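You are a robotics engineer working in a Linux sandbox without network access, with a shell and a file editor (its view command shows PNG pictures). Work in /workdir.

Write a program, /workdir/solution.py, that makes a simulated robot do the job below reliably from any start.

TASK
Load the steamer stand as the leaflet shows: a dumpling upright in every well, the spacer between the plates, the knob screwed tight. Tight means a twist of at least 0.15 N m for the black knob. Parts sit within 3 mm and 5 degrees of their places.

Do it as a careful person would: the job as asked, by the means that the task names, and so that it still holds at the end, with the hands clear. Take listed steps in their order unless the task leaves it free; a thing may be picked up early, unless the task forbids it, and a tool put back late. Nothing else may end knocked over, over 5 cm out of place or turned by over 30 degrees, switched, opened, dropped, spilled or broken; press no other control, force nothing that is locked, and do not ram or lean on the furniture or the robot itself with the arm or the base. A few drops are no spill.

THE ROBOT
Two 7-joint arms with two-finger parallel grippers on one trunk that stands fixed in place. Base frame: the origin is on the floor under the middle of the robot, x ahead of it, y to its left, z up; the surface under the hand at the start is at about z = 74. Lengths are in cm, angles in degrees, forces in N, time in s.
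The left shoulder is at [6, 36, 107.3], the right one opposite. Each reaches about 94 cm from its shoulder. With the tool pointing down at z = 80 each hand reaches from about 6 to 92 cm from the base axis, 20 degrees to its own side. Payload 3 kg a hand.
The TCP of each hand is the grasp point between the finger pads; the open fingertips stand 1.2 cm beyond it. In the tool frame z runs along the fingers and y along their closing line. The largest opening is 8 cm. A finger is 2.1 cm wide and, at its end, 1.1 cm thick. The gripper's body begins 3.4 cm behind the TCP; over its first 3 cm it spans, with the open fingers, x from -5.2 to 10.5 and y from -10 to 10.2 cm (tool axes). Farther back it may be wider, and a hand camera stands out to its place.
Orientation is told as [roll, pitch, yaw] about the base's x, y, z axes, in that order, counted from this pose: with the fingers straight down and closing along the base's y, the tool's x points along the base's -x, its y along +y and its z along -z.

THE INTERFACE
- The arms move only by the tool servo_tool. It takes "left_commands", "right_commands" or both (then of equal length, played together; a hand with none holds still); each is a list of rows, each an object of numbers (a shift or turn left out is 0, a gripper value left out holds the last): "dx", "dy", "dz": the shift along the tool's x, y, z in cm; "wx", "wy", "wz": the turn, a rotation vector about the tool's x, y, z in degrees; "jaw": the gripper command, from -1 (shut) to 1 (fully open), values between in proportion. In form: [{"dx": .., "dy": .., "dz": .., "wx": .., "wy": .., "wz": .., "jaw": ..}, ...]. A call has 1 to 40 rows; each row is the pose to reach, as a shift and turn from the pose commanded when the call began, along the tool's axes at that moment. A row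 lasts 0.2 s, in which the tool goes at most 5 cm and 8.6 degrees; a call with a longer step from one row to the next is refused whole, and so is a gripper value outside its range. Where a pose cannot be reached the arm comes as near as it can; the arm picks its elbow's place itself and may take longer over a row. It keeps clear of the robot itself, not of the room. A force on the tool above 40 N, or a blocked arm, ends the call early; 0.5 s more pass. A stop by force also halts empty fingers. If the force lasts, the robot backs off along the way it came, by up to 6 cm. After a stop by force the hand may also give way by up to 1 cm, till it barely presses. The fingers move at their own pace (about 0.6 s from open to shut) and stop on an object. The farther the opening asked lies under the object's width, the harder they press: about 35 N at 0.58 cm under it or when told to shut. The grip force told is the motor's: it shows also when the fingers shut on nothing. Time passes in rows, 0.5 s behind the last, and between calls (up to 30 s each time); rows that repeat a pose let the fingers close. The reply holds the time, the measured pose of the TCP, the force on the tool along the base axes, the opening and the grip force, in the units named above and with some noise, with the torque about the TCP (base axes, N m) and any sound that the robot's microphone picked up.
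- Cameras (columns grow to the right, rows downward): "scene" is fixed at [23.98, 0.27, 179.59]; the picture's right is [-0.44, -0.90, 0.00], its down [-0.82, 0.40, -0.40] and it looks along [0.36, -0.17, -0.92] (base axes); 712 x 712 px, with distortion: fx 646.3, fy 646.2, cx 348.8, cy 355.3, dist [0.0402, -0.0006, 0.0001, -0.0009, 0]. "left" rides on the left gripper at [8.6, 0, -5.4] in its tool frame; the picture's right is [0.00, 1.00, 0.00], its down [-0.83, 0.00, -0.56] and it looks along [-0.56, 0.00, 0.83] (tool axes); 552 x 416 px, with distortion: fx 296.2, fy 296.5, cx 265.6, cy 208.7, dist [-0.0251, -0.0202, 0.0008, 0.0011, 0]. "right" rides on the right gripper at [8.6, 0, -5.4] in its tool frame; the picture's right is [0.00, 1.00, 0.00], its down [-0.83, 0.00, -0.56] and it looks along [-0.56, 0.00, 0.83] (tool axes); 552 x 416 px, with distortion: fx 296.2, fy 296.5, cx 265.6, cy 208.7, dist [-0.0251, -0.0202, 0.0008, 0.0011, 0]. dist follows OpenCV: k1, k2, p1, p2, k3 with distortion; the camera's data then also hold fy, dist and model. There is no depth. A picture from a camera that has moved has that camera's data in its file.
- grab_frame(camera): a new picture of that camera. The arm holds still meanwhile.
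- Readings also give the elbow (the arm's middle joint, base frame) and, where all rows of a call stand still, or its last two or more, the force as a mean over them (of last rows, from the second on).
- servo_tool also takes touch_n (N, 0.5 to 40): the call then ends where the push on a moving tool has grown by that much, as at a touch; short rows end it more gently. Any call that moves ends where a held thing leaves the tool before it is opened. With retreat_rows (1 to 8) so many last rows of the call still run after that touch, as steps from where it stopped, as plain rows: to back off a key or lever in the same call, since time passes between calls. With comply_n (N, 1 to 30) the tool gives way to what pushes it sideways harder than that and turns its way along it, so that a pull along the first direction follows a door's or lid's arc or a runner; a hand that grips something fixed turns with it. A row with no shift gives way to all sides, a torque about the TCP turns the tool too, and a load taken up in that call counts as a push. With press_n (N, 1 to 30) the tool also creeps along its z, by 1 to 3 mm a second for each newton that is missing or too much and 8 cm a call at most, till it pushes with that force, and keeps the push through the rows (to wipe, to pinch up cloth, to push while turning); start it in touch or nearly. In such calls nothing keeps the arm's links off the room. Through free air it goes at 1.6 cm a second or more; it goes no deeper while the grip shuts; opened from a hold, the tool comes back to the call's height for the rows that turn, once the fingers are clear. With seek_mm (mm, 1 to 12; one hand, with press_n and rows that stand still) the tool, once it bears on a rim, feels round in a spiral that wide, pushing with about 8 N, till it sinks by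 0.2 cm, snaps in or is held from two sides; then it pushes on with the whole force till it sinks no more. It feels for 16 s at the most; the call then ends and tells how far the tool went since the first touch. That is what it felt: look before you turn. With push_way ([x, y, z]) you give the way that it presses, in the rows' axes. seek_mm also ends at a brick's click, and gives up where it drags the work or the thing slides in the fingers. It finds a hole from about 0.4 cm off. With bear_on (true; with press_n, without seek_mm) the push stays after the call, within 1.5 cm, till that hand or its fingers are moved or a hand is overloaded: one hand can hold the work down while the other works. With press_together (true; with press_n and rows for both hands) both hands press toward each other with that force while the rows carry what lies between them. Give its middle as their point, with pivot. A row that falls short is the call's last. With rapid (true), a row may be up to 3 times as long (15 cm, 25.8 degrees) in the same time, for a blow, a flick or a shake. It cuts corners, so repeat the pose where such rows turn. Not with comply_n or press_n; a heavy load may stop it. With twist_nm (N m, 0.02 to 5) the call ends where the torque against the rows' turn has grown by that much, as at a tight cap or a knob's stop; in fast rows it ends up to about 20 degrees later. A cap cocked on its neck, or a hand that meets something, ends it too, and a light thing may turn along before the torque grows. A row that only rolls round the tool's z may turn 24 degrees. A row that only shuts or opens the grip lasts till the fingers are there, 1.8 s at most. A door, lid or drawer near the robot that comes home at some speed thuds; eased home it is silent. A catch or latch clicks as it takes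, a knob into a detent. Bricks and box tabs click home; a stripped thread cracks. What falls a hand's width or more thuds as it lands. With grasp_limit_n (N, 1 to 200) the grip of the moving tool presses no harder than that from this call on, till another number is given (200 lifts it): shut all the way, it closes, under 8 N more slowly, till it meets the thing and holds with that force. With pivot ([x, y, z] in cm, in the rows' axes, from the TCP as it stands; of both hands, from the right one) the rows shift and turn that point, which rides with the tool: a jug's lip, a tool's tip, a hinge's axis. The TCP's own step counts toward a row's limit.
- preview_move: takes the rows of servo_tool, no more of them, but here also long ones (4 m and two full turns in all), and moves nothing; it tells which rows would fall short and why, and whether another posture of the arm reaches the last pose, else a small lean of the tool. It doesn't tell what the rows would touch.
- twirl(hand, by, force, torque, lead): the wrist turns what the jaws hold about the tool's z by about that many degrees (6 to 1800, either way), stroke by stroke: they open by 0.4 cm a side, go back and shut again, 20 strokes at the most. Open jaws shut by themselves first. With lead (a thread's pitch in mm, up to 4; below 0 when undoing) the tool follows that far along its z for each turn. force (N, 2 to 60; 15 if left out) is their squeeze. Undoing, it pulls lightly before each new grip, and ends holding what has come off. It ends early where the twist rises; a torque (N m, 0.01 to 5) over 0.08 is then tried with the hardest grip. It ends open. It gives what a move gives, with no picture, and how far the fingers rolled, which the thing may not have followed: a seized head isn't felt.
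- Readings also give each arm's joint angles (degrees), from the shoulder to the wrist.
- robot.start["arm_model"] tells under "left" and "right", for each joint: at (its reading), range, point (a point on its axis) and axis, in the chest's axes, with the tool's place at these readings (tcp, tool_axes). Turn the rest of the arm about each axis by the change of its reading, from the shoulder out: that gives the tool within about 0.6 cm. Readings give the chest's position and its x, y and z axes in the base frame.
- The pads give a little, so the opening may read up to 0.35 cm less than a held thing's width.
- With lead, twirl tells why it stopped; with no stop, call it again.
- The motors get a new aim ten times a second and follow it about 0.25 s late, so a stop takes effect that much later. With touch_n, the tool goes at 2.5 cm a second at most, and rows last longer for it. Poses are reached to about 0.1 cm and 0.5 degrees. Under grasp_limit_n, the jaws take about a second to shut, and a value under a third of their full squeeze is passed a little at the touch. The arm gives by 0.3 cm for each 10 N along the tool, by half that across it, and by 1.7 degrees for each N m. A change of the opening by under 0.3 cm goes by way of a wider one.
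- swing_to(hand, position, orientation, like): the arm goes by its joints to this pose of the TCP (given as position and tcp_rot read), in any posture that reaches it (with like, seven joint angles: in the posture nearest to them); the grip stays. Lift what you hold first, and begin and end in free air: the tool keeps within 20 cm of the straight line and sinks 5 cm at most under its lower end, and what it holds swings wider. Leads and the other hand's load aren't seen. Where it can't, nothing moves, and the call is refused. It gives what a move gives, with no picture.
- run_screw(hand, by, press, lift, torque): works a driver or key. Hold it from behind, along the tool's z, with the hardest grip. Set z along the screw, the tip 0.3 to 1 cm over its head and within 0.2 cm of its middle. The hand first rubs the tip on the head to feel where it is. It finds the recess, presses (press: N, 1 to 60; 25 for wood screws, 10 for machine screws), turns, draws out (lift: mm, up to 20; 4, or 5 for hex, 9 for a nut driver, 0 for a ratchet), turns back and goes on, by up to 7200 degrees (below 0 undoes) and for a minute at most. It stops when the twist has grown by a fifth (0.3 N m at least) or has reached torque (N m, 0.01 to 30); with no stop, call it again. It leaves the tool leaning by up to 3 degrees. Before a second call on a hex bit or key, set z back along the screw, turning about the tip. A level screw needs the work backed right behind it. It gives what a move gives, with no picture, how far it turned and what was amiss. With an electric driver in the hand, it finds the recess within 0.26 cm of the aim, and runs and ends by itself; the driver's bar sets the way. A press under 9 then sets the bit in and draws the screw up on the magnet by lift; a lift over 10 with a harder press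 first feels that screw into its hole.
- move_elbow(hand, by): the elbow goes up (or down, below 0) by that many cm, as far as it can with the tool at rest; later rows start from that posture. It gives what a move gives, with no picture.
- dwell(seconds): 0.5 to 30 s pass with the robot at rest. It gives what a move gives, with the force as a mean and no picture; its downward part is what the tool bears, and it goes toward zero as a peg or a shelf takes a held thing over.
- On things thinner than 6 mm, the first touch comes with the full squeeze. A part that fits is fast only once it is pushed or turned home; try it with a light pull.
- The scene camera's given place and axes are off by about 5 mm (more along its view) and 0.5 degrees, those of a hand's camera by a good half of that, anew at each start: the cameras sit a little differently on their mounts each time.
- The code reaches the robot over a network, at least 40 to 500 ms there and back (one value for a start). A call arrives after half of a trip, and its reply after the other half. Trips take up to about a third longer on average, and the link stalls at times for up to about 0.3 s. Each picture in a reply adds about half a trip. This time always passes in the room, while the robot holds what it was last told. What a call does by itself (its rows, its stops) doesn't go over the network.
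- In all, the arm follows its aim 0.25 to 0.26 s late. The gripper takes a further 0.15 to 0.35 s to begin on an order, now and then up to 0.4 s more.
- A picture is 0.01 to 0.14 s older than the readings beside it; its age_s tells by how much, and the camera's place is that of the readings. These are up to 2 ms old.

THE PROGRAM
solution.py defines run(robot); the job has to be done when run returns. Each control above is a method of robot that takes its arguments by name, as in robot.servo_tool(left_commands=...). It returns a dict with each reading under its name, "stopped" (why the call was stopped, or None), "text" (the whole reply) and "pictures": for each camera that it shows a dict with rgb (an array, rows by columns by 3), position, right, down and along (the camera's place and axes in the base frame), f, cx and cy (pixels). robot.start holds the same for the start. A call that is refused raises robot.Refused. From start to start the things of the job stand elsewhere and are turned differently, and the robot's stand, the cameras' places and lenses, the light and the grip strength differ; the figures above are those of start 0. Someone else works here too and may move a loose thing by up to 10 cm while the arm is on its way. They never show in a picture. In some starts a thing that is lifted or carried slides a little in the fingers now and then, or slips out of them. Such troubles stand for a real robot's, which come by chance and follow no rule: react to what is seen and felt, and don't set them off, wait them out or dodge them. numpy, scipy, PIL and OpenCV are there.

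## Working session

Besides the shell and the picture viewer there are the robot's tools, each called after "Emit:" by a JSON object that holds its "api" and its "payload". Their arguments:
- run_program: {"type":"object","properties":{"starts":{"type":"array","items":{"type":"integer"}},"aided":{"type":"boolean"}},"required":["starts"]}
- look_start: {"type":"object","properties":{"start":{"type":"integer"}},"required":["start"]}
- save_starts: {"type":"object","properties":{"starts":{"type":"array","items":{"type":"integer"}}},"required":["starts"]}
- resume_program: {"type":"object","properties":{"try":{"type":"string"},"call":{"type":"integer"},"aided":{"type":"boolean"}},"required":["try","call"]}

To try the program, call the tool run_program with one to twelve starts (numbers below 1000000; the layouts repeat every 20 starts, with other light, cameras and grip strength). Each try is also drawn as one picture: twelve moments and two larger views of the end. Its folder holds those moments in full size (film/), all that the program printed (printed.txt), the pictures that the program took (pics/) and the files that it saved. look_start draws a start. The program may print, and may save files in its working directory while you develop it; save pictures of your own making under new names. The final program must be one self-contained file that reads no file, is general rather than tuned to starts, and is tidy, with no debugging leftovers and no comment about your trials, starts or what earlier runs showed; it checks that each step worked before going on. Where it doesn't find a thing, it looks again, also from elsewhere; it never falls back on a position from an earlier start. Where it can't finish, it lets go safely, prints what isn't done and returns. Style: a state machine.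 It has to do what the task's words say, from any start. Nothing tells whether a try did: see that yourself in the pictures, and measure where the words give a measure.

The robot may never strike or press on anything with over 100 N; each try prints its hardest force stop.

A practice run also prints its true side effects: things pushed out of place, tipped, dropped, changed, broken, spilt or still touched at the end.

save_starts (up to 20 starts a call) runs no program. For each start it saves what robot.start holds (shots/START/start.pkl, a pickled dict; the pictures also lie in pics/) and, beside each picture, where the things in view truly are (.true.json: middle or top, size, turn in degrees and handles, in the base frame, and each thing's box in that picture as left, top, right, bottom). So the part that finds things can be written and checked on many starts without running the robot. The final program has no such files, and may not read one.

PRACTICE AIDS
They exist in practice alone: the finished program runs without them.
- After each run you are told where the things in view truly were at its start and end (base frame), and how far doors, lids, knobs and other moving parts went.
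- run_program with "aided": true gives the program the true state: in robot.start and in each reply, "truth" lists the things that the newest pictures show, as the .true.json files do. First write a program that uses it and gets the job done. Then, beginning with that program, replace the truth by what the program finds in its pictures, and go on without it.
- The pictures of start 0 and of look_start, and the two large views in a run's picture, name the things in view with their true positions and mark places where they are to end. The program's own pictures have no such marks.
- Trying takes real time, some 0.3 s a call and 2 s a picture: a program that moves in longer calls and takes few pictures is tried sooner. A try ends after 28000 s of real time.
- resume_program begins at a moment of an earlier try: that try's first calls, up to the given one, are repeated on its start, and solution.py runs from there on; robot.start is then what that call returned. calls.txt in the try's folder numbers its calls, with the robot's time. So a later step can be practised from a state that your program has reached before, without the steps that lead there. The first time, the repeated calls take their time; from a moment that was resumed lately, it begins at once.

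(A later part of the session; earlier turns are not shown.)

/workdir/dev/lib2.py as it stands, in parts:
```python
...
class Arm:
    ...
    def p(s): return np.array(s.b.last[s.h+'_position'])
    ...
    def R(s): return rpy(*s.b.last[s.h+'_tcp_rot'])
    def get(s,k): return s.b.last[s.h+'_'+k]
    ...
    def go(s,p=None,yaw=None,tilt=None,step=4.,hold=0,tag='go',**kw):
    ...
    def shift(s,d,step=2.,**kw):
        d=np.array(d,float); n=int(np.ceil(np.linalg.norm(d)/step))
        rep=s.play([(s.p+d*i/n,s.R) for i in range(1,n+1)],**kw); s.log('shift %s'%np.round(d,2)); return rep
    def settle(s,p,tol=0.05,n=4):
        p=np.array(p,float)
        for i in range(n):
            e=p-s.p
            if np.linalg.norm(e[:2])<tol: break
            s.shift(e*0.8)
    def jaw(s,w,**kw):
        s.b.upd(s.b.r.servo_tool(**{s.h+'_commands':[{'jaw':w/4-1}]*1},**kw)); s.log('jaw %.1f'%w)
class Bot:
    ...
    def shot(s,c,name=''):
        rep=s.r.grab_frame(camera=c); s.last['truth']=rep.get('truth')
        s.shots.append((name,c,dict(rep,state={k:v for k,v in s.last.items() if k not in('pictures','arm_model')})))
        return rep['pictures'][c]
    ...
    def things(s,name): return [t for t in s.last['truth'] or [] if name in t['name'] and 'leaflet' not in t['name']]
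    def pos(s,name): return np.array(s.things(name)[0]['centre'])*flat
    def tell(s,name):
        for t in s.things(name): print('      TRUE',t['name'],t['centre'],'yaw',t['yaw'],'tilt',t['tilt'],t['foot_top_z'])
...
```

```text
truly, at the start (base frame, cm): steamer stand middle [56.0, 2.0, 81.4], turned -90.0 degrees; steamer plate middle [69.5, 19.0, 76.8], turned -90.0 degrees; rice dumpling middle [49.2, -15.2, 76.9], turned -36.0 degrees; rice dumpling middle [50.0, -23.5, 76.9], turned -53.0 degrees; rice dumpling middle [50.0, -33.0, 76.9], turned -16.0 degrees; steamer plate middle [53.0, 29.0, 76.8], turned -90.0 degrees; rice dumpling middle [61.8, -14.3, 76.9], turned -148.0 degrees; rice dumpling middle [60.0, -23.5, 76.9], turned -53.0 degrees; rice dumpling middle [61.1, -34.1, 76.9], turned 79.0 degrees; brass spacer middle [72.0, -14.0, 76.1], turned -90.0 degrees; black knob middle [71.8, 38.7, 76.4], turned -136.0 degrees; brown board middle [61.0, 2.0, 74.5], turned -90.0 degrees
truly, at the end (base frame, cm): steamer stand middle [56.0, 2.0, 81.4], turned -90.0 degrees; steamer plate middle [69.5, 19.0, 76.8], turned -90.0 degrees; rice dumpling middle [49.2, -15.2, 76.9], turned -36.0 degrees; rice dumpling middle [50.0, -23.5, 76.9], turned -53.0 degrees; rice dumpling middle [50.0, -33.1, 76.9], turned -16.0 degrees; steamer plate middle [53.1, 29.1, 76.8], turned -90.0 degrees; rice dumpling middle [61.8, -14.3, 76.9], turned -148.0 degrees; rice dumpling middle [60.0, -23.5, 76.9], turned -53.0 degrees; rice dumpling middle [61.0, -34.1, 76.9], turned 78.0 degrees; brass spacer middle [71.8, -14.0, 76.1], turned -90.0 degrees; black knob middle [71.8, 38.8, 76.4], turned -135.0 degrees; checked towel middle [74.3, 61.5, 76.9]; blue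 plastic basin middle [64.5, 60.7, 76.5], turned -90.0 degrees; orange t-shirt middle [53.8, 61.2, 77.8]; brown board middle [61.0, 2.0, 74.5], turned -90.0 degrees; steamer stand leaflet middle [91.4, -17.5, 87.3], turned -87.0 degrees
0.01] op 3.94 0.1 []
 147.3 l go [53.14 28.97 94.  ] p [53.13, 28.97, 94.01] r [0.2, 0.1, 0.0] F [-0.7, -0.1, -0.6] T [-0.02, 0.0, 0.0] op 3.94 0.1 []
 149.1 l go [71.8 38.7 94. ] p [71.45, 39.05, 94.31] r [0.1, 0.2, 0.0] F [0.1, 0.3, 0.8] T [0.0, 0.02, 0.01] op 5.16 0.0 []
 150.3 l go [71.8 38.7 83. ] p [72.04, 38.68, 83.03] r [0.0, -0.3, 0.0] F [-0.8, -0.8, 0.6] T [0.01, -0.05, 0.0] op 5.16 0.0 []
 153.3 l go [71.8 38.7 77.3] p [71.82, 38.46, 77.14] r [0.2, 0.2, 0.0] F [-0.5, 0.2, 0.1] T [-0.03, 0.04, -0.01] op 5.16 0.0 []
 154.0 l shift [-0.02  0.19  0.13] p [71.73, 38.59, 77.22] r [0.2, 0.2, 0.0] F [0.9, -0.3, 0.2] T [0.0, -0.01, 0.0] op 5.16 0.0 []
 154.8 l shift [0.06 0.09 0.06] p [71.77, 38.72, 77.31] r [0.2, 0.2, 0.0] F [0.7, 1.0, -0.3] T [0.0, -0.02, -0.01] op 5.16 0.0 []
 156.5 l jaw 0.0 p [71.77, 38.71, 77.3] r [0.2, 0.2, 0.0] F [0.8, -0.4, 0.3] T [0.0, 0.04, 0.0] op 3.02 22.3 []
HELD knob [-0.03 -0.01  0.8 ] 0
 157.9 l go [71.8 38.7 83. ] p [71.83, 38.84, 82.93] r [-0.5, -0.1, 0.0] F [0.4, 0.7, 0.2] T [0.01, 0.0, 0.02] op 3.02 21.9 []
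 159.3 l go [71.8 38.7 92. ] p [71.89, 38.57, 91.81] r [0.2, 0.1, 0.0] F [1.1, -0.1, -0.2] T [0.0, 0.02, -0.03] op 3.02 21.7 []
 160.8 l go [63.8 30.7 92. ] p [63.71, 30.83, 92.21] r [0.2, 0.0, 0.0] F [-1.0, -0.1, 0.9] T [-0.03, 0.03, 0.02] op 3.02 21.7 []
 162.4 l go [71.8 38.7 92. ] p [71.92, 38.61, 91.97] r [0.0, -0.3, 0.0] F [-0.8, -0.7, 0.4] T [0.02, -0.01, 0.03] op 3.02 21.7 []
 164.0 l go [63.8 30.7 92. ] p [63.69, 30.64, 91.94] r [0.1, 0.3, 0.1] F [-0.6, 0.4, -0.7] T [0.0, -0.01, 0.03] op 3.02 21.8 []
 165.6 l go [71.8 38.7 92. ] p [71.77, 38.66, 92.12] r [-0.1, -0.2, 0.0] F [0.1, 0.1, 0.0] T [0.01, -0.04, 0.0] op 3.02 21.9 []
 167.0 l go [71.8 38.7 83. ] p [71.86, 38.68, 83.05] r [-0.1, -0.1, 0.0] F [-0.3, -0.1, -0.3] T [0.02, -0.05, 0.01] op 3.02 22.5 []
 168.0 l go [71.8 38.7 78.8] p [71.89, 38.78, 78.84] r [-0.1, -0.1, 0.0] F [-0.2, -0.5, 0.9] T [0.01, -0.02, 0.04] op 3.02 21.8 []
 170.2 l shift [-0. -0. -2.] p [71.84, 38.77, 77.33] r [-0.1, 0.0, 0.0] F [-0.4, 1.0, -0.8] T [0.0, 0.0, -0.04] op 3.02 22.2 ["stopped in row 8 (left hand): the force on the tool changed by as much as was asked; the commanded pose now lies on the row's line, as far along as the tool got"]
 171.4 l jaw 5.2 p [71.8, 38.76, 77.31] r [-0.1, 0.0, 0.0] F [-0.3, 0.3, 0.7] T [0.0, 0.0, 0.0] op 5.22 0.0 []
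 172.9 l go [71.8  38.76 94.  ] p [71.8, 38.67, 94.06] r [0.1, 0.2, 0.0] F [-0.1, -0.2, -0.3] T [0.01, -0.03, 0.0] op 5.22 0.0 []

start 13: the program crashed; ended at 27 s after 20 calls; force stops 0; side effects: none; picture: runs/015_start13/film.png
truly, at the start (base frame, cm): steamer stand middle [56.0, -3.0, 81.4], turned -90.0 degrees; steamer plate middle [69.5, 14.0, 76.8], turned -90.0 degrees; rice dumpling middle [50.0, -19.0, 76.9], turned -90.0 degrees; rice dumpling middle [50.0, -28.5, 76.9], turned -53.0 degrees; rice dumpling middle [48.8, -35.8, 76.9], turned -30.0 degrees; steamer plate middle [53.0, 24.0, 76.8], turned -90.0 degrees; rice dumpling middle [60.0, -19.0, 76.9], turned -90.0 degrees; rice dumpling middle [61.4, -27.3, 76.9], turned 97.0 degrees; rice dumpling middle [59.9, -36.4, 76.9], turned -129.0 degrees; brass spacer middle [70.5, -20.7, 76.1], turned 106.0 degrees; black knob middle [71.9, 26.1, 76.4], turned 128.0 degrees; brown board middle [61.0, -3.0, 74.5], turned -90.0 degrees
truly, at the end (base frame, cm): steamer stand middle [56.0, -3.0, 81.4], turned -90.0 degrees; steamer plate middle [69.5, 14.0, 76.8], turned -90.0 degrees; rice dumpling middle [50.0, -19.0, 76.9], turned -90.0 degrees; rice dumpling middle [50.0, -28.5, 76.9], turned -53.0 degrees; rice dumpling middle [48.8, -35.8, 76.9], turned -30.0 degrees; steamer plate middle [53.0, 24.0, 76.8], turned -90.0 degrees; rice dumpling middle [60.0, -19.0, 76.9], turned -90.0 degrees; rice dumpling middle [61.4, -27.3, 76.9], turned 97.0 degrees; rice dumpling middle [59.9, -36.4, 76.9], turned -129.0 degrees; brass spacer middle [70.5, -20.7, 76.1], turned 106.0 degrees; black knob middle [71.9, 26.1, 76.4], turned 128.0 degrees; brown board middle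 [61.0, -3.0, 74.5], turned -90.0 degrees; steamer stand leaflet middle [93.6, -20.0, 87.3], turned -82.0 degrees
0.  24. 113.] p [60.13, 23.97, 112.99] r [-0.2, 9.8, 0.2] F [-0.2, -0.7, 0.4] T [0.07, -0.02, -0.02] op 8.0 0.0 []
   6.6 l go [49.69 21.22 89.91] p [49.35, 21.49, 89.96] r [0.0, 0.0, 40.0] F [0.1, -0.1, 0.3] T [-0.05, -0.01, -0.01] op 8.0 0.0 []
  10.0 l go [55.88 22.95 90.24] p [56.12, 22.85, 90.16] r [0.1, 30.5, -20.0] F [0.1, 0.0, -0.9] T [0.0, 0.07, 0.01] op 8.0 0.1 []
  13.3 l go [52.05 29.4  89.48] p [51.93, 29.42, 89.45] r [0.5, -5.1, -80.3] F [-1.5, -0.1, -0.4] T [0.02, -0.05, -0.01] op 8.0 0.1 []
  16.6 l go [53.5  24.42 90.56] p [53.5, 24.37, 90.62] r [-0.1, 14.9, -140.3] F [-0.3, 0.5, -0.8] T [-0.06, 0.03, -0.01] op 8.0 0.0 []
  18.3 l go [53.5  24.37 98.  ] p [53.41, 24.4, 97.94] r [-0.1, 14.7, -139.6] F [-0.1, 0.1, 0.1] T [0.0, 0.01, 0.04] op 8.0 0.2 []
  20.5 l go [58.7  -0.73 95.8 ] p [58.89, -0.78, 95.75] r [-0.1, 10.4, -139.7] F [0.2, 0.9, 0.0] T [-0.01, 0.03, 0.0] op 8.0 0.0 []
  23.6 l go [54.61  4.89 94.28] p [54.71, 5.05, 94.31] r [-0.3, -5.3, -80.1] F [-0.3, 0.3, 0.1] T [0.0, 0.0, -0.01] op 8.0 0.0 []
  26.4 l go [58.6  -3.95 95.93] p [57.32, -1.39, 95.49] r [0.0, 19.9, -37.8] F [-1.5, -0.2, -0.5] T [0.0, 0.01, 0.0] op 8.0 0.0 ['left hand out of reach, approached as far as the arm can: row 8 (row 8: the arm would meet the other arm; short by 0.9 cm and 7.0 degrees)']
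Traceback (most recent call last):
  File "solution.py", line 68, in run
    try: job(b,b.L,b.Rr)
         ~~~^^^^^^^^^^^^
  File "solution.py", line 87, in job
    views(L,'stand',78,27,[(-140,10),(-80,-5),(-20,30),(40,0)],W['stand'])
    ~~~~~^^^^^^^^^^^^^^^^^^^^^^^^^^^^^^^^^^^^^^^^^^^^^^^^^^^^^^^^^^^^^^^^^
  File "solution.py", line 82, in views
    A.go(b.look(P+up*z,d,att(yaw,tilt)),yaw,tilt); note(A.h,'cal '+name)
    ~~~~^^^^^^^^^^^^^^^^^^^^^^^^^^^^^^^^^^^^^^^^^
  File "solution.py", line 34, in go
    rep=s.play(path[k:k+per],**kw)
  File "solution.py", line 26, in play
    return s.b.upd(s.b.r.servo_tool(**{s.h+'_commands':rows},**kw))
                   ~~~~~~~~~~~~~~~~^^^^^^^^^^^^^^^^^^^^^^^^^^^^^^^
Refused: row 1 steps farther than a row can; nothing moved

start 14: the program crashed; ended at 32 s after 27 calls; force stops 0; side effects: none; picture: runs/015_start14/film.png
truly, at the start (base frame, cm): steamer stand middle [55.2, 11.9, 81.4], turned -90.0 degrees; steamer plate middle [68.7, 28.9, 76.8], turned -90.0 degrees; rice dumpling middle [49.2, -4.1, 76.9], turned -90.0 degrees; rice dumpling middle [49.2, -13.6, 76.9], turned -53.0 degrees; rice dumpling middle [48.0, -20.9, 76.9], turned -89.0 degrees; steamer plate middle [51.3, 37.3, 76.8], turned 90.0 degrees; rice dumpling middle [58.0, -2.5, 76.9], turned 69.0 degrees; rice dumpling middle [57.7, -15.3, 76.9], turned 29.0 degrees; rice dumpling middle [57.3, -21.9, 76.9], turned 121.0 degrees; brass spacer middle [71.2, -4.1, 76.1], turned -90.0 degrees; black knob middle [71.2, 46.9, 76.4], turned -90.0 degrees; brown board middle [60.2, 11.9, 74.5], turned -90.0 degrees; steamer stand leaflet middle [93.8, -8.8, 87.3], turned -90.0 degrees
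truly, at the end (base frame, cm): steamer stand middle [50.4, 7.8, 81.4], turned -89.0 degrees; steamer plate middle [68.7, 28.9, 76.8], turned -90.0 degrees; rice dumpling middle [49.2, -4.1, 76.9], turned -90.0 degrees; rice dumpling middle [49.2, -13.6, 76.9], turned -53.0 degrees; rice dumpling middle [48.0, -20.9, 76.9], turned -89.0 degrees; steamer plate middle [51.3, 37.3, 76.8], turned 90.0 degrees; rice dumpling middle [58.0, -2.5, 76.9], turned 69.0 degrees; rice dumpling middle [57.7, -15.3, 76.9], turned 29.0 degrees; rice dumpling middle [57.3, -21.9, 76.9], turned 121.0 degrees; brass spacer middle [71.2, -4.1, 76.1], turned -90.0 degrees; black knob middle [71.2, 46.9, 76.4], turned -90.0 degrees; brown board middle [60.2, 11.9, 74.5], turned -90.0 degrees
 l go [51.8  37.72 90.56] p [51.86, 37.68, 90.57] r [0.0, 15.0, -140.1] F [0.2, 0.6, -0.7] T [-0.01, 0.0, 0.0] op 8.0 0.3 []
  14.1 l go [51.86 37.68 98.  ] p [51.92, 37.73, 97.93] r [0.1, 14.8, -139.9] F [-0.2, 0.3, -0.1] T [0.01, 0.03, 0.0] op 8.0 0.0 []
  16.0 l go [57.9  14.17 95.8 ] p [57.84, 14.11, 95.55] r [-0.2, 10.3, -140.0] F [0.0, -0.3, 0.9] T [-0.01, -0.01, 0.0] op 8.0 0.0 []
  18.5 l go [53.81 19.79 94.28] p [53.9, 19.85, 94.45] r [-0.2, -4.9, -79.7] F [0.6, -0.3, 0.5] T [0.02, -0.01, 0.0] op 8.0 0.0 []
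  21.4 l go [53.    6.85 95.93] p [52.82, 6.87, 95.98] r [-0.2, 29.8, -20.2] F [-0.8, -0.9, 1.0] T [-0.03, 0.0, -0.03] op 8.0 0.1 []
  24.2 l go [45.37  3.58 94.91] p [45.42, 3.64, 94.94] r [0.1, -0.1, 40.1] F [0.5, -0.2, 0.9] T [-0.03, 0.01, -0.02] op 8.0 0.0 []
  26.6 l go [ 60.  24. 113.] p [60.15, 23.98, 113.02] r [-0.1, 9.8, 0.0] F [1.6, 0.4, 0.7] T [0.01, 0.03, -0.02] op 8.0 0.1 []
  29.4 r go [45.37 12.02 94.91] p [45.48, 11.97, 94.62] r [-0.4, -0.5, -40.1] F [0.8, -0.4, 0.6] T [0.03, 0.01, 0.01] op 8.0 0.1 []
  31.3 r go [53.    8.75 95.93] p [49.7, 10.15, 95.4] r [0.5, 16.7, -6.6] F [-0.3, 0.1, 0.0] T [0.05, 0.02, -0.02] op 8.0 0.1 ['right hand out of reach, approached as far as the arm can: row 6 (row 6: the arm would meet the other arm; short by 0.4 cm and 3.0 degrees)']
Traceback (most recent call last):
  File "solution.py", line 68, in run
    try: job(b,b.L,b.Rr)
         ~~~^^^^^^^^^^^^
  File "solution.py", line 89, in job
    views(R,'stand',78,27,[(-40,0),(20,30),(80,-5),(140,10)],W['stand'])
    ~~~~~^^^^^^^^^^^^^^^^^^^^^^^^^^^^^^^^^^^^^^^^^^^^^^^^^^^^^^^^^^^^^^^
  File "solution.py", line 82, in views
    A.go(b.look(P+up*z,d,att(yaw,tilt)),yaw,tilt); note(A.h,'cal '+name)
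    ~~~~^^^^^^^^^^^^^^^^^^^^^^^^^^^^^^^^^^^^^^^^^
  File "solution.py", line 34, in go
    rep=s.play(path[k:k+per],**kw)
  File "solution.py", line 26, in play
    return s.b.upd(s.b.r.servo_tool(**{s.h+'_commands':rows},**kw))
                   ~~~~~~~~~~~~~~~~^^^^^^^^^^^^^^^^^^^^^^^^^^^^^^^
Refused: row 1 steps farther than a row can; nothing moved
```

```bash
cd /workdir; ls runs; grep -H "SLID\|MOVED\|Error\|short" runs/0[12]*/printed.txt | cut -c1-330
```

```text
002_start3
003_start10
004_start3
005_start3
006_start3
007_start3
008_start3
009_start3
010_start3
011_start3
012_start3
015_start0
015_start1
015_start11
015_start13
015_start14
015_start2
015_start4
015_start5
015_start6
015_start7
015_start8
015_start9
runs/015_start0/printed.txt:  19.7 l go [58.2  -6.33 95.8 ] p [57.8, -5.27, 95.85] r [-0.1, 10.3, -139.9] F [-0.1, 0.2, 0.2] T [0.01, -0.01, 0.03] op 7.99 0.0 ['left hand out of reach, approached as far as the arm can: row 7 (row 7: the arm would meet the other arm; short by 1.3 cm and 0.0 degrees)']
runs/015_start0/printed.txt:  25.0 l go [58.1  -9.55 95.93] p [55.59, -3.91, 94.83] r [-0.1, 8.0, -58.1] F [-0.1, 1.2, 1.4] T [0.03, -0.03, -0.04] op 7.99 0.1 ['left hand out of reach, approached as far as the arm can: row 4 (row 4: the arm would meet the other arm; short by 0.4 cm and 3.0 degrees)']
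runs/015_start1/printed.txt:  37.3 r go [63.6   2.95 95.93] p [63.2, 3.11, 95.7] r [0.0, 28.4, 17.1] F [-0.5, 0.0, 1.0] T [0.03, -0.01, 0.0] op 7.99 0.0 ['right hand out of reach, approached as far as the arm can: row 10 (row 10: the arm is stretched; short by 0.4 cm and 3.0 degrees)']
runs/015_start13/printed.txt:  26.4 l go [58.6  -3.95 95.93] p [57.32, -1.39, 95.49] r [0.0, 19.9, -37.8] F [-1.5, -0.2, -0.5] T [0.0, 0.01, 0.0] op 8.0 0.0 ['left hand out of reach, approached as far as the arm can: row 8 (row 8: the arm would meet the other arm; short by 0.9 cm and 7.0 degrees)']
runs/015_start14/printed.txt:  31.3 r go [53.    8.75 95.93] p [49.7, 10.15, 95.4] r [0.5, 16.7, -6.6] F [-0.3, 0.1, 0.0] T [0.05, 0.02, -0.02] op 8.0 0.1 ['right hand out of reach, approached as far as the arm can: row 6 (row 6: the arm would meet the other arm; short by 0.4 cm and 3.0 degrees)']
runs/015_start2/printed.txt:  28.4 l go [68.8   6.35 95.93] p [68.56, 6.7, 95.9] r [-0.2, 28.2, -22.7] F [-0.5, -0.2, 0.2] T [0.02, 0.01, 0.0] op 7.99 0.0 ['left hand out of reach, approached as far as the arm can: row 10 (row 10: the arm is stretched; short by 0.5 cm and 3.0 degrees)']
runs/015_start4/printed.txt:  21.6 l go [74.3   0.95 95.93] p [72.72, 4.26, 95.24] r [0.0, 16.9, -43.2] F [-0.6, 0.1, -0.3] T [0.01, 0.02, 0.02] op 8.0 0.1 ['left hand out of reach, approached as far as the arm can: row 7 (row 7: the arm is stretched; short by 0.8 cm and 6.0 degrees)']
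runs/015_start5/printed.txt:  22.1 l go [69.2   4.85 95.93] p [68.81, 5.78, 95.8] r [-0.3, 26.6, -25.8] F [-0.5, -0.2, -0.3] T [0.0, -0.01, 0.05] op 8.0 0.0 ['left hand out of reach, approached as far as the arm can: row 10 (row 10: the arm is stretched; short by 1.0 cm and 7.0 degrees)']
runs/015_start6/printed.txt:  31.7 r go [56.17 11.92 94.91] p [56.27, 9.38, 96.22] r [-0.3, 0.9, -36.9] F [-0.1, -0.3, -0.3] T [0.0, 0.02, 0.0] op 8.0 0.0 ['right hand out of reach, approached as far as the arm can: row 10 (row 10: the arm would meet the other arm; short by 2.9 cm and 3.0 degrees)']
runs/015_start6/printed.txt:  35.3 r go [63.8   8.65 95.93] p [61.62, 8.92, 95.92] r [0.1, 20.9, 1.8] F [-0.7, -0.3, 0.6] T [0.0, -0.01, -0.02] op 8.0 0.0 ['right hand out of reach, approached as far as the arm can: row 8 (row 8: the arm would meet the other arm; short by 0.8 cm and 7.0 degrees)']
runs/015_start7/printed.txt:  31.9 r go [57.87  9.22 94.91] p [58.35, 8.21, 95.41] r [-0.2, 0.0, -38.9] F [0.2, -0.8, 0.4] T [0.0, -0.01, -0.03] op 8.01 0.1 ['right hand out of reach, approached as far as the arm can: row 10 (row 10: the arm would meet the other arm; short by 1.0 cm and 1.0 degrees)']
runs/015_start7/printed.txt:  35.7 r go [65.5   5.95 95.93] p [63.65, 6.45, 95.79] r [0.2, 22.6, 4.8] F [0.2, 0.3, -0.9] T [0.05, 0.0, -0.04] op 8.01 0.1 ['right hand out of reach, approached as far as the arm can: row 8 (row 8: the arm would meet the other arm; short by 0.4 cm and 3.0 degrees)']
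runs/015_start8/printed.txt:  25.2 l go [69.6  -5.85 95.93] p [68.06, -2.33, 95.29] r [0.0, 15.8, -44.3] F [0.3, 0.1, 0.3] T [-0.03, 0.03, 0.02] op 7.99 0.1 ['left hand out of reach, approached as far as the arm can: row 7 (row 7: the arm would meet the other arm; short by 1.0 cm and 7.0 degrees)']
runs/015_start9/printed.txt:  31.1 r go [55.97 16.22 94.91] p [56.65, 9.43, 97.99] r [0.0, 1.8, -32.9] F [1.5, 0.1, 0.6] T [0.01, -0.03, 0.0] op 7.99 0.1 ['right hand out of reach, approached as far as the arm can: row 10 (row 10: the arm would meet the other arm; short by 3.7 cm and 4.0 degrees)']
runs/015_start9/printed.txt:  32.0 r go [63.6  12.95 95.93] p [56.65, 9.42, 97.99] r [0.1, 1.8, -32.9] F [0.2, -0.3, -0.6] T [0.0, 0.02, -0.01] op 7.99 0.1 ['right hand out of reach, approached as far as the arm can: row 1 (row 1: the arm would meet the other arm; short by 0.8 cm and 2.0 degrees)']
```

```bash
cd /workdir; cat > dev/t_data.py <<'EOF'
import sys
def job(b,L,R):
    sys.stdout=open('log.txt','w')
    try: job2(b,L,R)
    except Exception as e: print('EXC',repr(e))
    sys.stdout.flush(); sys.stdout=sys.__stdout__
def job2(b,L,R):
    HL,HR=[60,26,113],[60,-26,113]
    R.go(HR,0,10); L.go(HL,0,10)
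    W={}
    def note(c,n):
        b.shot(c,n)
        for k in ('stand','knob','spacer'):
            if b.things(k): W[k]=b.pos(k)
    note('right','survey'); ds=[np.array(t['centre'])*flat for t in b.things('dumpling')]
    note('left','survey'); ps=sorted([np.array(t['centre'])*flat for t in b.things('plate')],key=lambda p:p[0])
    L.go([38,42,103],0,0)
    def carry(A,name,P,h,op,lim,yaw,tilt):
        def near(p): return min(b.things(name),key=lambda t:np.linalg.norm(np.array(t['centre'])-p))
        A.go(A.p*flat+up*max(A.p[2],94))
        A.go(P+up*94,yaw,tilt,jaw=op)
        for k in range(3):
            A.go(P+up*83); b.shot(A.h,name+' above')
            if not b.things(name): print('GONE',name); return
            Q=np.array(near(P+up*76)['centre'])*flat
            if np.linalg.norm(Q-P)<0.3: break
            print('MOVED',name,P,Q); P=Q
        if A.go(P+up*(75+h),step=1.5,touch_n=6)['stopped']: A.go(P+up*94); print('BLOCKED'); return
        A.settle(P+up*(75+h),0.08,2)
        A.jaw(0,grasp_limit_n=lim); b.shot(A.h,name+' grip')
        def rel():
            t=near(A.p); return A.R.T@(np.array(t['centre'])-A.p),t['tilt']
        r0,t0=rel(); print('HELD',name,r0.round(2),t0)
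        sg=1 if A is R else -1
        for q in ([0,0,83],[0,0,92],[-8,sg*8,92],[0,0,92],[-8,sg*8,92],[0,0,92],[0,0,83]):
            A.go(P+q,step=2.5); r,t=rel()
            if np.linalg.norm(r-r0)>0.17 or abs(t-t0)>1.5:
                print('SLID',name,q,(r-r0).round(2),t0,t,near(A.p),A.get('opening')); b.shot(A.h,name+' slid'); r0,t0=r,t
                if np.linalg.norm(r)>4: A.jaw(6); A.go(A.p*flat+up*96); b.shot(A.h,name+' lost'); b.tell(name); return
        b.shot(A.h,name+' held')
        A.go(P+up*(77+h)); A.shift(-up*2.5,0.25,touch_n=2); A.jaw(op); A.go(A.p*flat+up*94)
    ds.sort(key=lambda d:-np.linalg.norm(d-W['stand']))
    carry(R,'dumpling',ds[0],2.5,6,6,0,-10)
    carry(R,'dumpling',ds[1],2.5,6,6,70,15)
    carry(R,'dumpling',ds[2],2.4,6,6,40,0)
    carry(R,'spacer',W['spacer'],2.2,4,20,0,-12 if W['spacer'][0]>77 else 0)
    R.go([38,-44,103],0,0)
    carry(L,'plate',ps[0],2.9,4,200,0,0)
    carry(L,'knob',W['knob'],1.9,5.2,200,80,0) if W['knob'][0]<82 else 0
EOF
cat dev/lib2.py dev/t_data.py > solution.py
```

```text
(no output)
```

Emit:
{"api": "run_program", "payload": {"starts": [0,1,2,4,5,6,7,8,9,12,13,14], "aided": true}}

```text
start 0: the program ran to its end; ended at 190 s after 129 calls; force stops 0; side effects: none; picture: runs/016_start0/film.png
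truly, at the start (base frame, cm): steamer stand middle [55.5, -8.6, 81.4], turned -89.0 degrees; steamer plate middle [68.8, 8.6, 76.8], turned -89.0 degrees; rice dumpling middle [48.2, -25.3, 76.9], turned -134.0 degrees; rice dumpling middle [49.9, -34.2, 76.9], turned -52.0 degrees; rice dumpling middle [50.3, -45.1, 76.9], turned 175.0 degrees; steamer plate middle [52.2, 18.3, 76.8], turned -89.0 degrees; rice dumpling middle [59.8, -24.6, 76.9], turned -89.0 degrees; rice dumpling middle [61.8, -35.9, 76.9], turned -5.0 degrees; rice dumpling middle [60.0, -43.6, 76.9], turned -15.0 degrees; brass spacer middle [71.8, -24.4, 76.1], turned -89.0 degrees; black knob middle [71.1, 26.6, 76.4], turned -89.0 degrees; brown board middle [60.5, -8.6, 74.5], turned -89.0 degrees
truly, at the end (base frame, cm): steamer stand middle [55.5, -8.6, 81.4], turned -89.0 degrees; steamer plate middle [68.8, 8.6, 76.8], turned -89.0 degrees; rice dumpling middle [48.2, -25.3, 76.9], turned -134.0 degrees; rice dumpling middle [49.9, -34.2, 76.9], turned -52.0 degrees; rice dumpling middle [50.5, -45.1, 76.9], turned 176.0 degrees; steamer plate middle [52.1, 18.3, 76.8], turned -89.0 degrees; rice dumpling middle [59.8, -24.6, 76.9], turned -89.0 degrees; rice dumpling middle [61.6, -36.0, 76.9], turned -5.0 degrees; rice dumpling middle [60.0, -43.5, 76.9], turned -15.0 degrees; brass spacer middle [71.5, -24.3, 76.1], turned -89.0 degrees; black knob middle [71.1, 26.6, 76.4], turned -89.0 degrees; checked towel middle [74.3, 51.5, 76.9]; blue plastic basin middle [64.5, 50.7, 76.5], turned -90.0 degrees; orange t-shirt middle [53.9, 51.2, 77.8]; brown board middle [60.5, -8.6, 74.5], turned -89.0 degrees

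start 1: the program ran to its end; ended at 176 s after 123 calls; force stops 0; side effects: none; picture: runs/016_start1/film.png
truly, at the start (base frame, cm): steamer stand middle [61.0, 2.0, 81.4], turned -90.0 degrees; steamer plate middle [74.5, 19.0, 76.8], turned -90.0 degrees; rice dumpling middle [53.1, -12.2, 76.9], turned 6.0 degrees; rice dumpling middle [53.8, -21.8, 76.9], turned -133.0 degrees; rice dumpling middle [53.1, -30.9, 76.9], turned 37.0 degrees; steamer plate middle [58.0, 29.0, 76.8], turned -90.0 degrees; rice dumpling middle [65.0, -14.0, 76.9], turned -90.0 degrees; rice dumpling middle [64.7, -21.8, 76.9], turned 121.0 degrees; rice dumpling middle [65.0, -33.0, 76.9], turned -16.0 degrees; brass spacer middle [77.0, -14.0, 76.1], turned -90.0 degrees; black knob middle [77.0, 37.0, 76.4], turned -90.0 degrees; brown board middle [66.0, 2.0, 74.5], turned -90.0 degrees
truly, at the end (base frame, cm): steamer stand middle [61.0, 2.0, 81.4], turned -90.0 degrees; steamer plate middle [74.5, 19.0, 76.8], turned -90.0 degrees; rice dumpling middle [53.1, -12.2, 76.9], turned 6.0 degrees; rice dumpling middle [53.8, -21.6, 76.9], turned -136.0 degrees; rice dumpling middle [53.1, -30.9, 76.9], turned 36.0 degrees; steamer plate middle [63.9, 36.3, 76.8], turned -88.0 degrees; rice dumpling middle [65.0, -14.0, 76.9], turned -90.0 degrees; rice dumpling middle [64.7, -21.8, 76.9], turned 121.0 degrees; rice dumpling middle [65.0, -33.0, 76.9], turned -16.0 degrees; brass spacer middle [77.0, -14.0, 76.1], turned -90.0 degrees; black knob middle [77.2, 37.0, 76.4], turned -90.0 degrees; checked towel middle [79.3, 61.5, 76.9]; blue plastic basin middle [69.5, 60.7, 76.5], turned -90.0 degrees; orange t-shirt middle [58.8, 61.2,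 77.8]; brown board middle [66.0, 2.0, 74.5], turned -90.0 degrees

start 2: the program ran to its end; ended at 208 s after 127 calls; force stops 0; side effects: none; picture: runs/016_start2/film.png
truly, at the start (base frame, cm): steamer stand middle [66.2, 7.3, 81.4], turned -90.0 degrees; steamer plate middle [79.6, 24.4, 76.8], turned -90.0 degrees; rice dumpling middle [60.3, -8.7, 76.9], turned -90.0 degrees; rice dumpling middle [60.3, -18.2, 76.9], turned -53.0 degrees; rice dumpling middle [60.4, -27.7, 76.9], turned -16.0 degrees; steamer plate middle [63.1, 34.3, 76.8], turned -90.0 degrees; rice dumpling middle [68.9, -7.3, 76.9], turned 145.0 degrees; rice dumpling middle [70.3, -18.2, 76.9], turned -53.0 degrees; rice dumpling middle [70.4, -27.7, 76.9], turned -16.0 degrees; brass spacer middle [80.0, -7.1, 76.1], turned -8.0 degrees; black knob middle [80.8, 37.5, 76.4], turned 52.0 degrees; brown board middle [71.2, 7.3, 74.5], turned -90.0 degrees
truly, at the end (base frame, cm): steamer stand middle [66.2, 7.3, 81.4], turned -90.0 degrees; steamer plate middle [79.6, 24.4, 76.8], turned -90.0 degrees; rice dumpling middle [60.3, -8.7, 76.9], turned -90.0 degrees; rice dumpling middle [60.1, -18.3, 76.9], turned -53.0 degrees; rice dumpling middle [60.5, -27.7, 76.9], turned -16.0 degrees; steamer plate middle [63.0, 34.4, 76.8], turned -90.0 degrees; rice dumpling middle [68.9, -7.3, 76.9], turned 145.0 degrees; rice dumpling middle [70.3, -18.2, 76.9], turned -53.0 degrees; rice dumpling middle [70.3, -27.7, 76.9], turned -16.0 degrees; brass spacer middle [80.0, -7.3, 76.1], turned -7.0 degrees; black knob middle [80.9, 37.4, 76.4], turned 52.0 degrees; checked towel middle [84.3, 66.5, 76.9]; blue plastic basin middle [74.5, 65.7, 76.5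], turned -90.0 degrees; brown board middle [71.2, 7.3, 74.5], turned -90.0 degrees; orange t-shirt middle [63.8, 66.2, 77.8]

start 4: the program ran to its end; ended at 145 s after 100 calls; force stops 0; side effects: none; picture: runs/016_start4/film.png
truly, at the start (base frame, cm): steamer stand middle [71.7, 1.9, 81.4], turned -90.0 degrees; steamer plate middle [85.1, 18.9, 76.8], turned -90.0 degrees; rice dumpling middle [65.7, -14.1, 76.9], turned -90.0 degrees; rice dumpling middle [65.4, -25.5, 76.9], turned 130.0 degrees; rice dumpling middle [65.8, -33.1, 76.9], turned -16.0 degrees; steamer plate middle [68.6, 28.9, 76.8], turned -90.0 degrees; rice dumpling middle [75.7, -14.1, 76.9], turned -90.0 degrees; rice dumpling middle [75.8, -23.6, 76.9], turned -53.0 degrees; rice dumpling middle [75.8, -33.1, 76.9], turned -16.0 degrees; brass spacer middle [87.7, -14.1, 76.1], turned -90.0 degrees; black knob middle [86.3, 34.1, 76.4], turned -111.0 degrees; brown board middle [76.7, 1.9, 74.5], turned -90.0 degrees
truly, at the end (base frame, cm): steamer stand middle [71.7, 1.9, 81.4], turned -90.0 degrees; steamer plate middle [85.1, 18.9, 76.8], turned -90.0 degrees; rice dumpling middle [65.7, -14.1, 76.9], turned -90.0 degrees; rice dumpling middle [65.4, -25.5, 76.9], turned 130.0 degrees; rice dumpling middle [65.8, -33.0, 76.9], turned -16.0 degrees; steamer plate middle [68.6, 28.9, 76.8], turned -90.0 degrees; rice dumpling middle [75.7, -14.1, 76.9], turned -90.0 degrees; rice dumpling middle [75.8, -23.6, 76.9], turned -53.0 degrees; rice dumpling middle [76.0, -33.0, 76.9], turned -16.0 degrees; brass spacer middle [87.7, -14.1, 76.1], turned -90.0 degrees; black knob middle [86.3, 34.1, 76.4], turned -111.0 degrees; brown board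 middle [76.7, 1.9, 74.5], turned -90.0 degrees; orange t-shirt middle [68.8, 61.2, 77.8]; blue plastic basin middle [79.5, 60.7, 76.5], turned -90.0 degrees; checked towel middle [89.3, 61.5, 76.9]

start 5: the program ran to its end; ended at 175 s after 127 calls; force stops 0; side effects: none; picture: runs/016_start5/film.png
truly, at the start (base frame, cm): steamer stand middle [66.6, 5.8, 81.4], turned -137.0 degrees; steamer plate middle [81.4, 23.7, 76.8], turned 4.0 degrees; rice dumpling middle [60.0, -9.0, 76.9], turned -90.0 degrees; rice dumpling middle [60.0, -18.5, 76.9], turned -53.0 degrees; rice dumpling middle [60.0, -28.0, 76.9], turned -16.0 degrees; steamer plate middle [63.0, 34.0, 76.8], turned -90.0 degrees; rice dumpling middle [70.0, -9.0, 76.9], turned -90.0 degrees; rice dumpling middle [70.0, -16.9, 76.9], turned -30.0 degrees; rice dumpling middle [70.0, -28.0, 76.9], turned -16.0 degrees; brass spacer middle [81.0, -7.1, 76.1], turned 76.0 degrees; black knob middle [80.9, 41.8, 76.4], turned -15.0 degrees; brown board middle [71.0, 7.0, 74.5], turned -90.0 degrees
truly, at the end (base frame, cm): steamer stand middle [66.6, 5.8, 81.4], turned -137.0 degrees; steamer plate middle [81.4, 23.7, 76.8], turned 4.0 degrees; rice dumpling middle [60.0, -9.0, 76.9], turned -90.0 degrees; rice dumpling middle [59.8, -18.6, 76.9], turned -53.0 degrees; rice dumpling middle [60.2, -27.9, 76.9], turned -16.0 degrees; steamer plate middle [63.1, 33.9, 76.8], turned -90.0 degrees; rice dumpling middle [70.0, -9.0, 76.9], turned -90.0 degrees; rice dumpling middle [70.0, -16.9, 76.9], turned -30.0 degrees; rice dumpling middle [70.0, -27.9, 76.9], turned -16.0 degrees; brass spacer middle [80.8, -7.1, 76.1], turned 76.0 degrees; black knob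 middle [81.0, 41.7, 76.4], turned -15.0 degrees; checked towel middle [84.3, 66.5, 76.9]; blue plastic basin middle [74.5, 65.7, 76.5], turned -90.0 degrees; orange t-shirt middle [63.8, 66.2, 77.8]; brown board middle [71.0, 7.0, 74.5], turned -90.0 degrees

start 6: the program ran to its end; ended at 187 s after 132 calls; force stops 0; side effects: none; picture: runs/016_start6/film.png
truly, at the start (base frame, cm): steamer stand middle [61.2, 7.7, 81.4], turned -90.0 degrees; steamer plate middle [74.7, 24.7, 76.8], turned -90.0 degrees; rice dumpling middle [55.2, -8.3, 76.9], turned -90.0 degrees; rice dumpling middle [56.3, -17.4, 76.9], turned -57.0 degrees; rice dumpling middle [55.2, -27.3, 76.9], turned -16.0 degrees; steamer plate middle [58.2, 34.7, 76.8], turned -90.0 degrees; rice dumpling middle [65.2, -8.3, 76.9], turned -90.0 degrees; rice dumpling middle [65.2, -17.8, 76.9], turned -53.0 degrees; rice dumpling middle [66.3, -26.2, 76.9], turned 33.0 degrees; brass spacer middle [78.8, -7.1, 76.1], turned -120.0 degrees; black knob middle [77.9, 37.6, 76.4], turned 104.0 degrees; brown board middle [66.2, 7.7, 74.5], turned -90.0 degrees
truly, at the end (base frame, cm): steamer stand middle [61.2, 7.7, 81.4], turned -90.0 degrees; steamer plate middle [74.7, 24.7, 76.8], turned -90.0 degrees; rice dumpling middle [55.2, -8.3, 76.9], turned -90.0 degrees; rice dumpling middle [56.3, -17.4, 76.9], turned -57.0 degrees; rice dumpling middle [62.0, -31.3, 76.9], turned -10.0 degrees; steamer plate middle [58.2, 34.7, 76.8], turned -90.0 degrees; rice dumpling middle [65.2, -8.3, 76.9], turned -90.0 degrees; rice dumpling middle [65.1, -17.9, 76.9], turned -53.0 degrees; rice dumpling middle [66.2, -26.3, 76.9], turned 34.0 degrees; brass spacer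 middle [78.8, -7.0, 76.1], turned -119.0 degrees; black knob middle [77.9, 37.6, 76.4], turned 95.0 degrees; checked towel middle [79.3, 66.5, 76.9]; blue plastic basin middle [69.5, 65.7, 76.5], turned -90.0 degrees; brown board middle [66.2, 7.7, 74.5], turned -90.0 degrees; orange t-shirt middle [58.9, 66.2, 77.8]

start 7: the program ran to its end; ended at 182 s after 128 calls; force stops 0; side effects: none; picture: runs/016_start7/film.png
truly, at the start (base frame, cm): steamer stand middle [62.9, 5.0, 81.4], turned -118.0 degrees; steamer plate middle [74.5, 24.0, 76.8], turned -90.0 degrees; rice dumpling middle [55.0, -9.0, 76.9], turned -90.0 degrees; rice dumpling middle [55.0, -18.5, 76.9], turned -53.0 degrees; rice dumpling middle [55.3, -26.5, 76.9], turned 151.0 degrees; steamer plate middle [58.0, 34.0, 76.8], turned -90.0 degrees; rice dumpling middle [65.0, -9.0, 76.9], turned -90.0 degrees; rice dumpling middle [65.0, -18.5, 76.9], turned -53.0 degrees; rice dumpling middle [66.1, -27.1, 76.9], turned 82.0 degrees; brass spacer middle [77.0, -9.0, 76.1], turned -90.0 degrees; black knob middle [77.0, 42.0, 76.4], turned -90.0 degrees; brown board middle [66.0, 7.0, 74.5], turned -90.0 degrees
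truly, at the end (base frame, cm): steamer stand middle [62.9, 5.0, 81.4], turned -118.0 degrees; steamer plate middle [74.5, 24.0, 76.8], turned -90.0 degrees; rice dumpling middle [55.0, -9.0, 76.9], turned -90.0 degrees; rice dumpling middle [59.7, -22.1, 76.9], turned -56.0 degrees; rice dumpling middle [55.3, -26.5, 76.9], turned 150.0 degrees; steamer plate middle [57.9, 33.9, 76.8], turned -90.0 degrees; rice dumpling middle [65.0, -9.0, 76.9], turned -90.0 degrees; rice dumpling middle [65.0, -18.5, 76.9], turned -53.0 degrees; rice dumpling middle [66.1, -27.1, 76.9], turned 82.0 degrees; brass spacer middle [76.8, -9.1, 76.1], turned -90.0 degrees; black knob middle [77.1, 42.0, 76.4], turned -90.0 degrees; checked towel middle [79.3, 66.5, 76.9]; blue plastic basin middle [69.5, 65.7, 76.5], turned -90.0 degrees; orange t-shirt middle [58.8, 66.2, 77.8]; brown board middle [66.0, 7.0, 74.5], turned -90.0 degrees

start 8: the program ran to its end; ended at 177 s after 126 calls; force stops 0; side effects: none; picture: runs/016_start8/film.png
truly, at the start (base frame, cm): steamer stand middle [67.0, -4.9, 81.4], turned 162.0 degrees; steamer plate middle [79.5, 14.0, 76.8], turned -90.0 degrees; rice dumpling middle [61.1, -19.2, 76.9], turned -36.0 degrees; rice dumpling middle [60.0, -28.5, 76.9], turned -53.0 degrees; rice dumpling middle [60.0, -38.0, 76.9], turned -16.0 degrees; steamer plate middle [63.0, 24.0, 76.8], turned -90.0 degrees; rice dumpling middle [70.0, -19.0, 76.9], turned -90.0 degrees; rice dumpling middle [69.6, -29.5, 76.9], turned -20.0 degrees; rice dumpling middle [70.0, -38.0, 76.9], turned -16.0 degrees; brass spacer middle [79.4, -19.9, 76.1], turned -31.0 degrees; black knob middle [80.4, 29.3, 76.4], turned 171.0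 degrees; orange t-shirt middle [63.8, 56.2, 77.8]
truly, at the end (base frame, cm): steamer stand middle [67.0, -4.9, 81.4], turned 162.0 degrees; steamer plate middle [79.5, 14.0, 76.8], turned -90.0 degrees; rice dumpling middle [61.1, -19.2, 76.9], turned -36.0 degrees; rice dumpling middle [60.0, -28.5, 76.9], turned -53.0 degrees; rice dumpling middle [60.2, -38.1, 76.9], turned -16.0 degrees; steamer plate middle [63.1, 23.9, 76.8], turned -90.0 degrees; rice dumpling middle [70.0, -19.0, 76.9], turned -90.0 degrees; rice dumpling middle [69.4, -29.3, 76.9], turned -21.0 degrees; rice dumpling middle [70.0, -38.0, 76.9], turned -15.0 degrees; brass spacer middle [79.2, -19.9, 76.1], turned -33.0 degrees; black knob middle [80.3, 29.3, 76.4], turned 170.0 degrees; checked towel middle [84.3, 56.5, 76.9]; blue plastic basin middle [74.5, 55.7, 76.5], turned -90.0 degrees; orange t-shirt middle [63.8, 56.2, 77.8]; brown board middle [71.0, -3.0, 74.5], turned -90.0 degrees

start 9: the program ran to its end; ended at 177 s after 124 calls; force stops 0; side effects: none; picture: runs/016_start9/film.png
truly, at the start (base frame, cm): steamer stand middle [61.0, 12.0, 81.4], turned -90.0 degrees; steamer plate middle [74.5, 29.0, 76.8], turned -90.0 degrees; rice dumpling middle [55.0, -4.0, 76.9], turned -90.0 degrees; rice dumpling middle [55.0, -13.5, 76.9], turned -53.0 degrees; rice dumpling middle [57.0, -24.7, 76.9], turned 108.0 degrees; steamer plate middle [58.0, 39.0, 76.8], turned -90.0 degrees; rice dumpling middle [65.0, -4.0, 76.9], turned -90.0 degrees; rice dumpling middle [65.0, -13.5, 76.9], turned -53.0 degrees; rice dumpling middle [65.0, -23.0, 76.9], turned -16.0 degrees; brass spacer middle [77.0, -4.0, 76.1], turned -90.0 degrees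; black knob middle [78.6, 41.2, 76.4], turned 174.0 degrees; brown board middle [66.0, 12.0, 74.5], turned -90.0 degrees; steamer stand leaflet middle [99.8, -6.4, 87.3], turned -90.0 degrees
truly, at the end (base frame, cm): steamer plate middle [74.5, 29.0, 76.8], turned -90.0 degrees; rice dumpling middle [55.0, -4.0, 76.9], turned -90.0 degrees; rice dumpling middle [55.1, -13.6, 76.9], turned -53.0 degrees; rice dumpling middle [57.0, -24.7, 76.9], turned 107.0 degrees; steamer plate middle [63.0, 47.5, 76.8], turned -90.0 degrees; rice dumpling middle [65.0, -4.0, 76.9], turned -90.0 degrees; rice dumpling middle [65.0, -13.5, 76.9], turned -53.0 degrees; rice dumpling middle [65.0, -23.0, 76.9], turned -16.0 degrees; brass spacer middle [77.0, -4.1, 76.1], turned -90.0 degrees; black knob middle [78.7, 41.1, 76.4], turned 174.0 degrees; checked towel middle [79.3, 71.5, 76.9]; blue plastic basin middle [69.5, 70.7, 76.5], turned -90.0 degrees; brown board middle [66.0, 12.0, 74.5], turned -90.0 degrees; orange t-shirt middle [58.9, 71.2, 77.8]

start 12: the program ran to its end; ended at 144 s after 108 calls; force stops 0; side effects: none; picture: runs/016_start12/film.png
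truly, at the start (base frame, cm): steamer stand middle [59.5, 2.2, 81.4], turned -77.0 degrees; steamer plate middle [74.5, 19.0, 76.8], turned -90.0 degrees; rice dumpling middle [55.0, -14.0, 76.9], turned -90.0 degrees; rice dumpling middle [55.0, -23.5, 76.9], turned -53.0 degrees; rice dumpling middle [55.0, -33.0, 76.9], turned -16.0 degrees; steamer plate middle [58.0, 29.0, 76.8], turned -90.0 degrees; rice dumpling middle [65.0, -12.2, 76.9], turned -44.0 degrees; rice dumpling middle [65.0, -23.5, 76.9], turned -53.0 degrees; rice dumpling middle [65.0, -33.0, 76.9], turned -16.0 degrees; brass spacer middle [77.0, -14.0, 76.1], turned -90.0 degrees; black knob middle [77.0, 37.0, 76.4], turned -90.0 degrees; brown board middle [66.0, 2.0, 74.5], turned -90.0 degrees
truly, at the end (base frame, cm): steamer stand middle [59.5, 2.2, 81.4], turned -78.0 degrees; steamer plate middle [74.5, 19.0, 76.8], turned -90.0 degrees; rice dumpling middle [55.0, -14.0, 76.9], turned -90.0 degrees; rice dumpling middle [55.0, -23.5, 76.9], turned -53.0 degrees; rice dumpling middle [55.2, -33.0, 76.9], turned -15.0 degrees; steamer plate middle [57.7, 29.4, 76.8], turned -90.0 degrees; rice dumpling middle [65.0, -12.2, 76.9], turned -44.0 degrees; rice dumpling middle [64.8, -23.3, 76.9], turned -53.0 degrees; rice dumpling middle [65.1, -32.7, 76.9], turned -16.0 degrees; brass spacer middle [77.2, -14.0, 76.1], turned -83.0 degrees; black knob middle [77.2, 37.1, 76.4], turned -88.0 degrees; checked towel middle [79.3, 61.5, 76.9]; blue plastic basin middle [69.5, 60.7, 76.5], turned -90.0 degrees; orange t-shirt middle [58.9, 61.2, 77.8]; brown board middle [66.0, 2.0, 74.5], turned -90.0 degrees

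start 13: the program ran to its end; ended at 205 s after 129 calls; force stops 0; side effects: none; picture: runs/016_start13/film.png
truly, at the start (base frame, cm): steamer stand middle [56.0, -3.0, 81.4], turned -90.0 degrees; steamer plate middle [69.5, 14.0, 76.8], turned -90.0 degrees; rice dumpling middle [50.0, -19.0, 76.9], turned -90.0 degrees; rice dumpling middle [50.0, -28.5, 76.9], turned -53.0 degrees; rice dumpling middle [48.8, -35.8, 76.9], turned -30.0 degrees; steamer plate middle [53.0, 24.0, 76.8], turned -90.0 degrees; rice dumpling middle [60.0, -19.0, 76.9], turned -90.0 degrees; rice dumpling middle [61.4, -27.3, 76.9], turned 97.0 degrees; rice dumpling middle [59.9, -36.4, 76.9], turned -129.0 degrees; brass spacer middle [70.5, -20.7, 76.1], turned 106.0 degrees; black knob middle [71.9, 26.1, 76.4], turned 128.0 degrees; brown board middle [61.0, -3.0, 74.5], turned -90.0 degrees
truly, at the end (base frame, cm): steamer stand middle [56.0, -3.0, 81.4], turned -90.0 degrees; steamer plate middle [69.5, 14.0, 76.8], turned -90.0 degrees; rice dumpling middle [50.0, -19.0, 76.9], turned -90.0 degrees; rice dumpling middle [56.0, -22.4, 76.9], turned -61.0 degrees; rice dumpling middle [48.9, -35.9, 76.9], turned -30.0 degrees; steamer plate middle [52.9, 24.0, 76.8], turned -90.0 degrees; rice dumpling middle [60.0, -19.0, 76.9], turned -90.0 degrees; rice dumpling middle [61.4, -27.3, 76.9], turned 97.0 degrees; rice dumpling middle [60.0, -36.2, 76.9], turned -129.0 degrees; brass spacer middle [70.6, -20.8, 76.1], turned 106.0 degrees; black knob middle [71.9, 26.1, 76.4], turned 126.0 degrees; checked towel middle [74.3, 56.5, 76.9]; blue plastic basin middle [64.5, 55.7, 76.5], turned -90.0 degrees; brown board middle [61.0,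 -3.0, 74.5], turned -90.0 degrees; orange t-shirt middle [53.8, 56.2, 77.8]

start 14: the program ran to its end; ended at 165 s after 122 calls; force stops 0; side effects: none; picture: runs/016_start14/film.png
truly, at the start (base frame, cm): steamer stand middle [55.2, 11.9, 81.4], turned -90.0 degrees; steamer plate middle [68.7, 28.9, 76.8], turned -90.0 degrees; rice dumpling middle [49.2, -4.1, 76.9], turned -90.0 degrees; rice dumpling middle [49.2, -13.6, 76.9], turned -53.0 degrees; rice dumpling middle [48.0, -20.9, 76.9], turned -89.0 degrees; steamer plate middle [51.3, 37.3, 76.8], turned 90.0 degrees; rice dumpling middle [58.0, -2.5, 76.9], turned 69.0 degrees; rice dumpling middle [57.7, -15.3, 76.9], turned 29.0 degrees; rice dumpling middle [57.3, -21.9, 76.9], turned 121.0 degrees; brass spacer middle [71.2, -4.1, 76.1], turned -90.0 degrees; black knob middle [71.2, 46.9, 76.4], turned -90.0 degrees; brown board middle [60.2, 11.9, 74.5], turned -90.0 degrees; steamer stand leaflet middle [93.8, -8.8, 87.3], turned -90.0 degrees
truly, at the end (base frame, cm): steamer stand middle [55.2, 11.9, 81.4], turned -90.0 degrees; steamer plate middle [68.7, 28.9, 76.8], turned -90.0 degrees; rice dumpling middle [49.2, -4.1, 76.9], turned -90.0 degrees; rice dumpling middle [49.2, -13.6, 76.9], turned -53.0 degrees; rice dumpling middle [48.0, -20.9, 76.9], turned -88.0 degrees; steamer plate middle [51.4, 37.3, 76.8], turned 89.0 degrees; rice dumpling middle [58.0, -2.5, 76.9], turned 69.0 degrees; rice dumpling middle [57.7, -15.3, 76.9], turned 29.0 degrees; rice dumpling middle [57.2, -21.9, 76.9], turned 121.0 degrees; brass spacer middle [71.1, -4.2, 76.1], turned -90.0 degrees; black knob middle [71.2, 46.8, 76.4], turned -90.0 degrees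; checked towel middle [74.3, 71.5, 76.9]; blue plastic basin middle [64.5, 70.7, 76.5], turned -90.0 degrees; orange t-shirt middle [53.9, 71.2, 77.8]; brown board middle [60.2, 11.9, 74.5], turned -90.0 degrees
```

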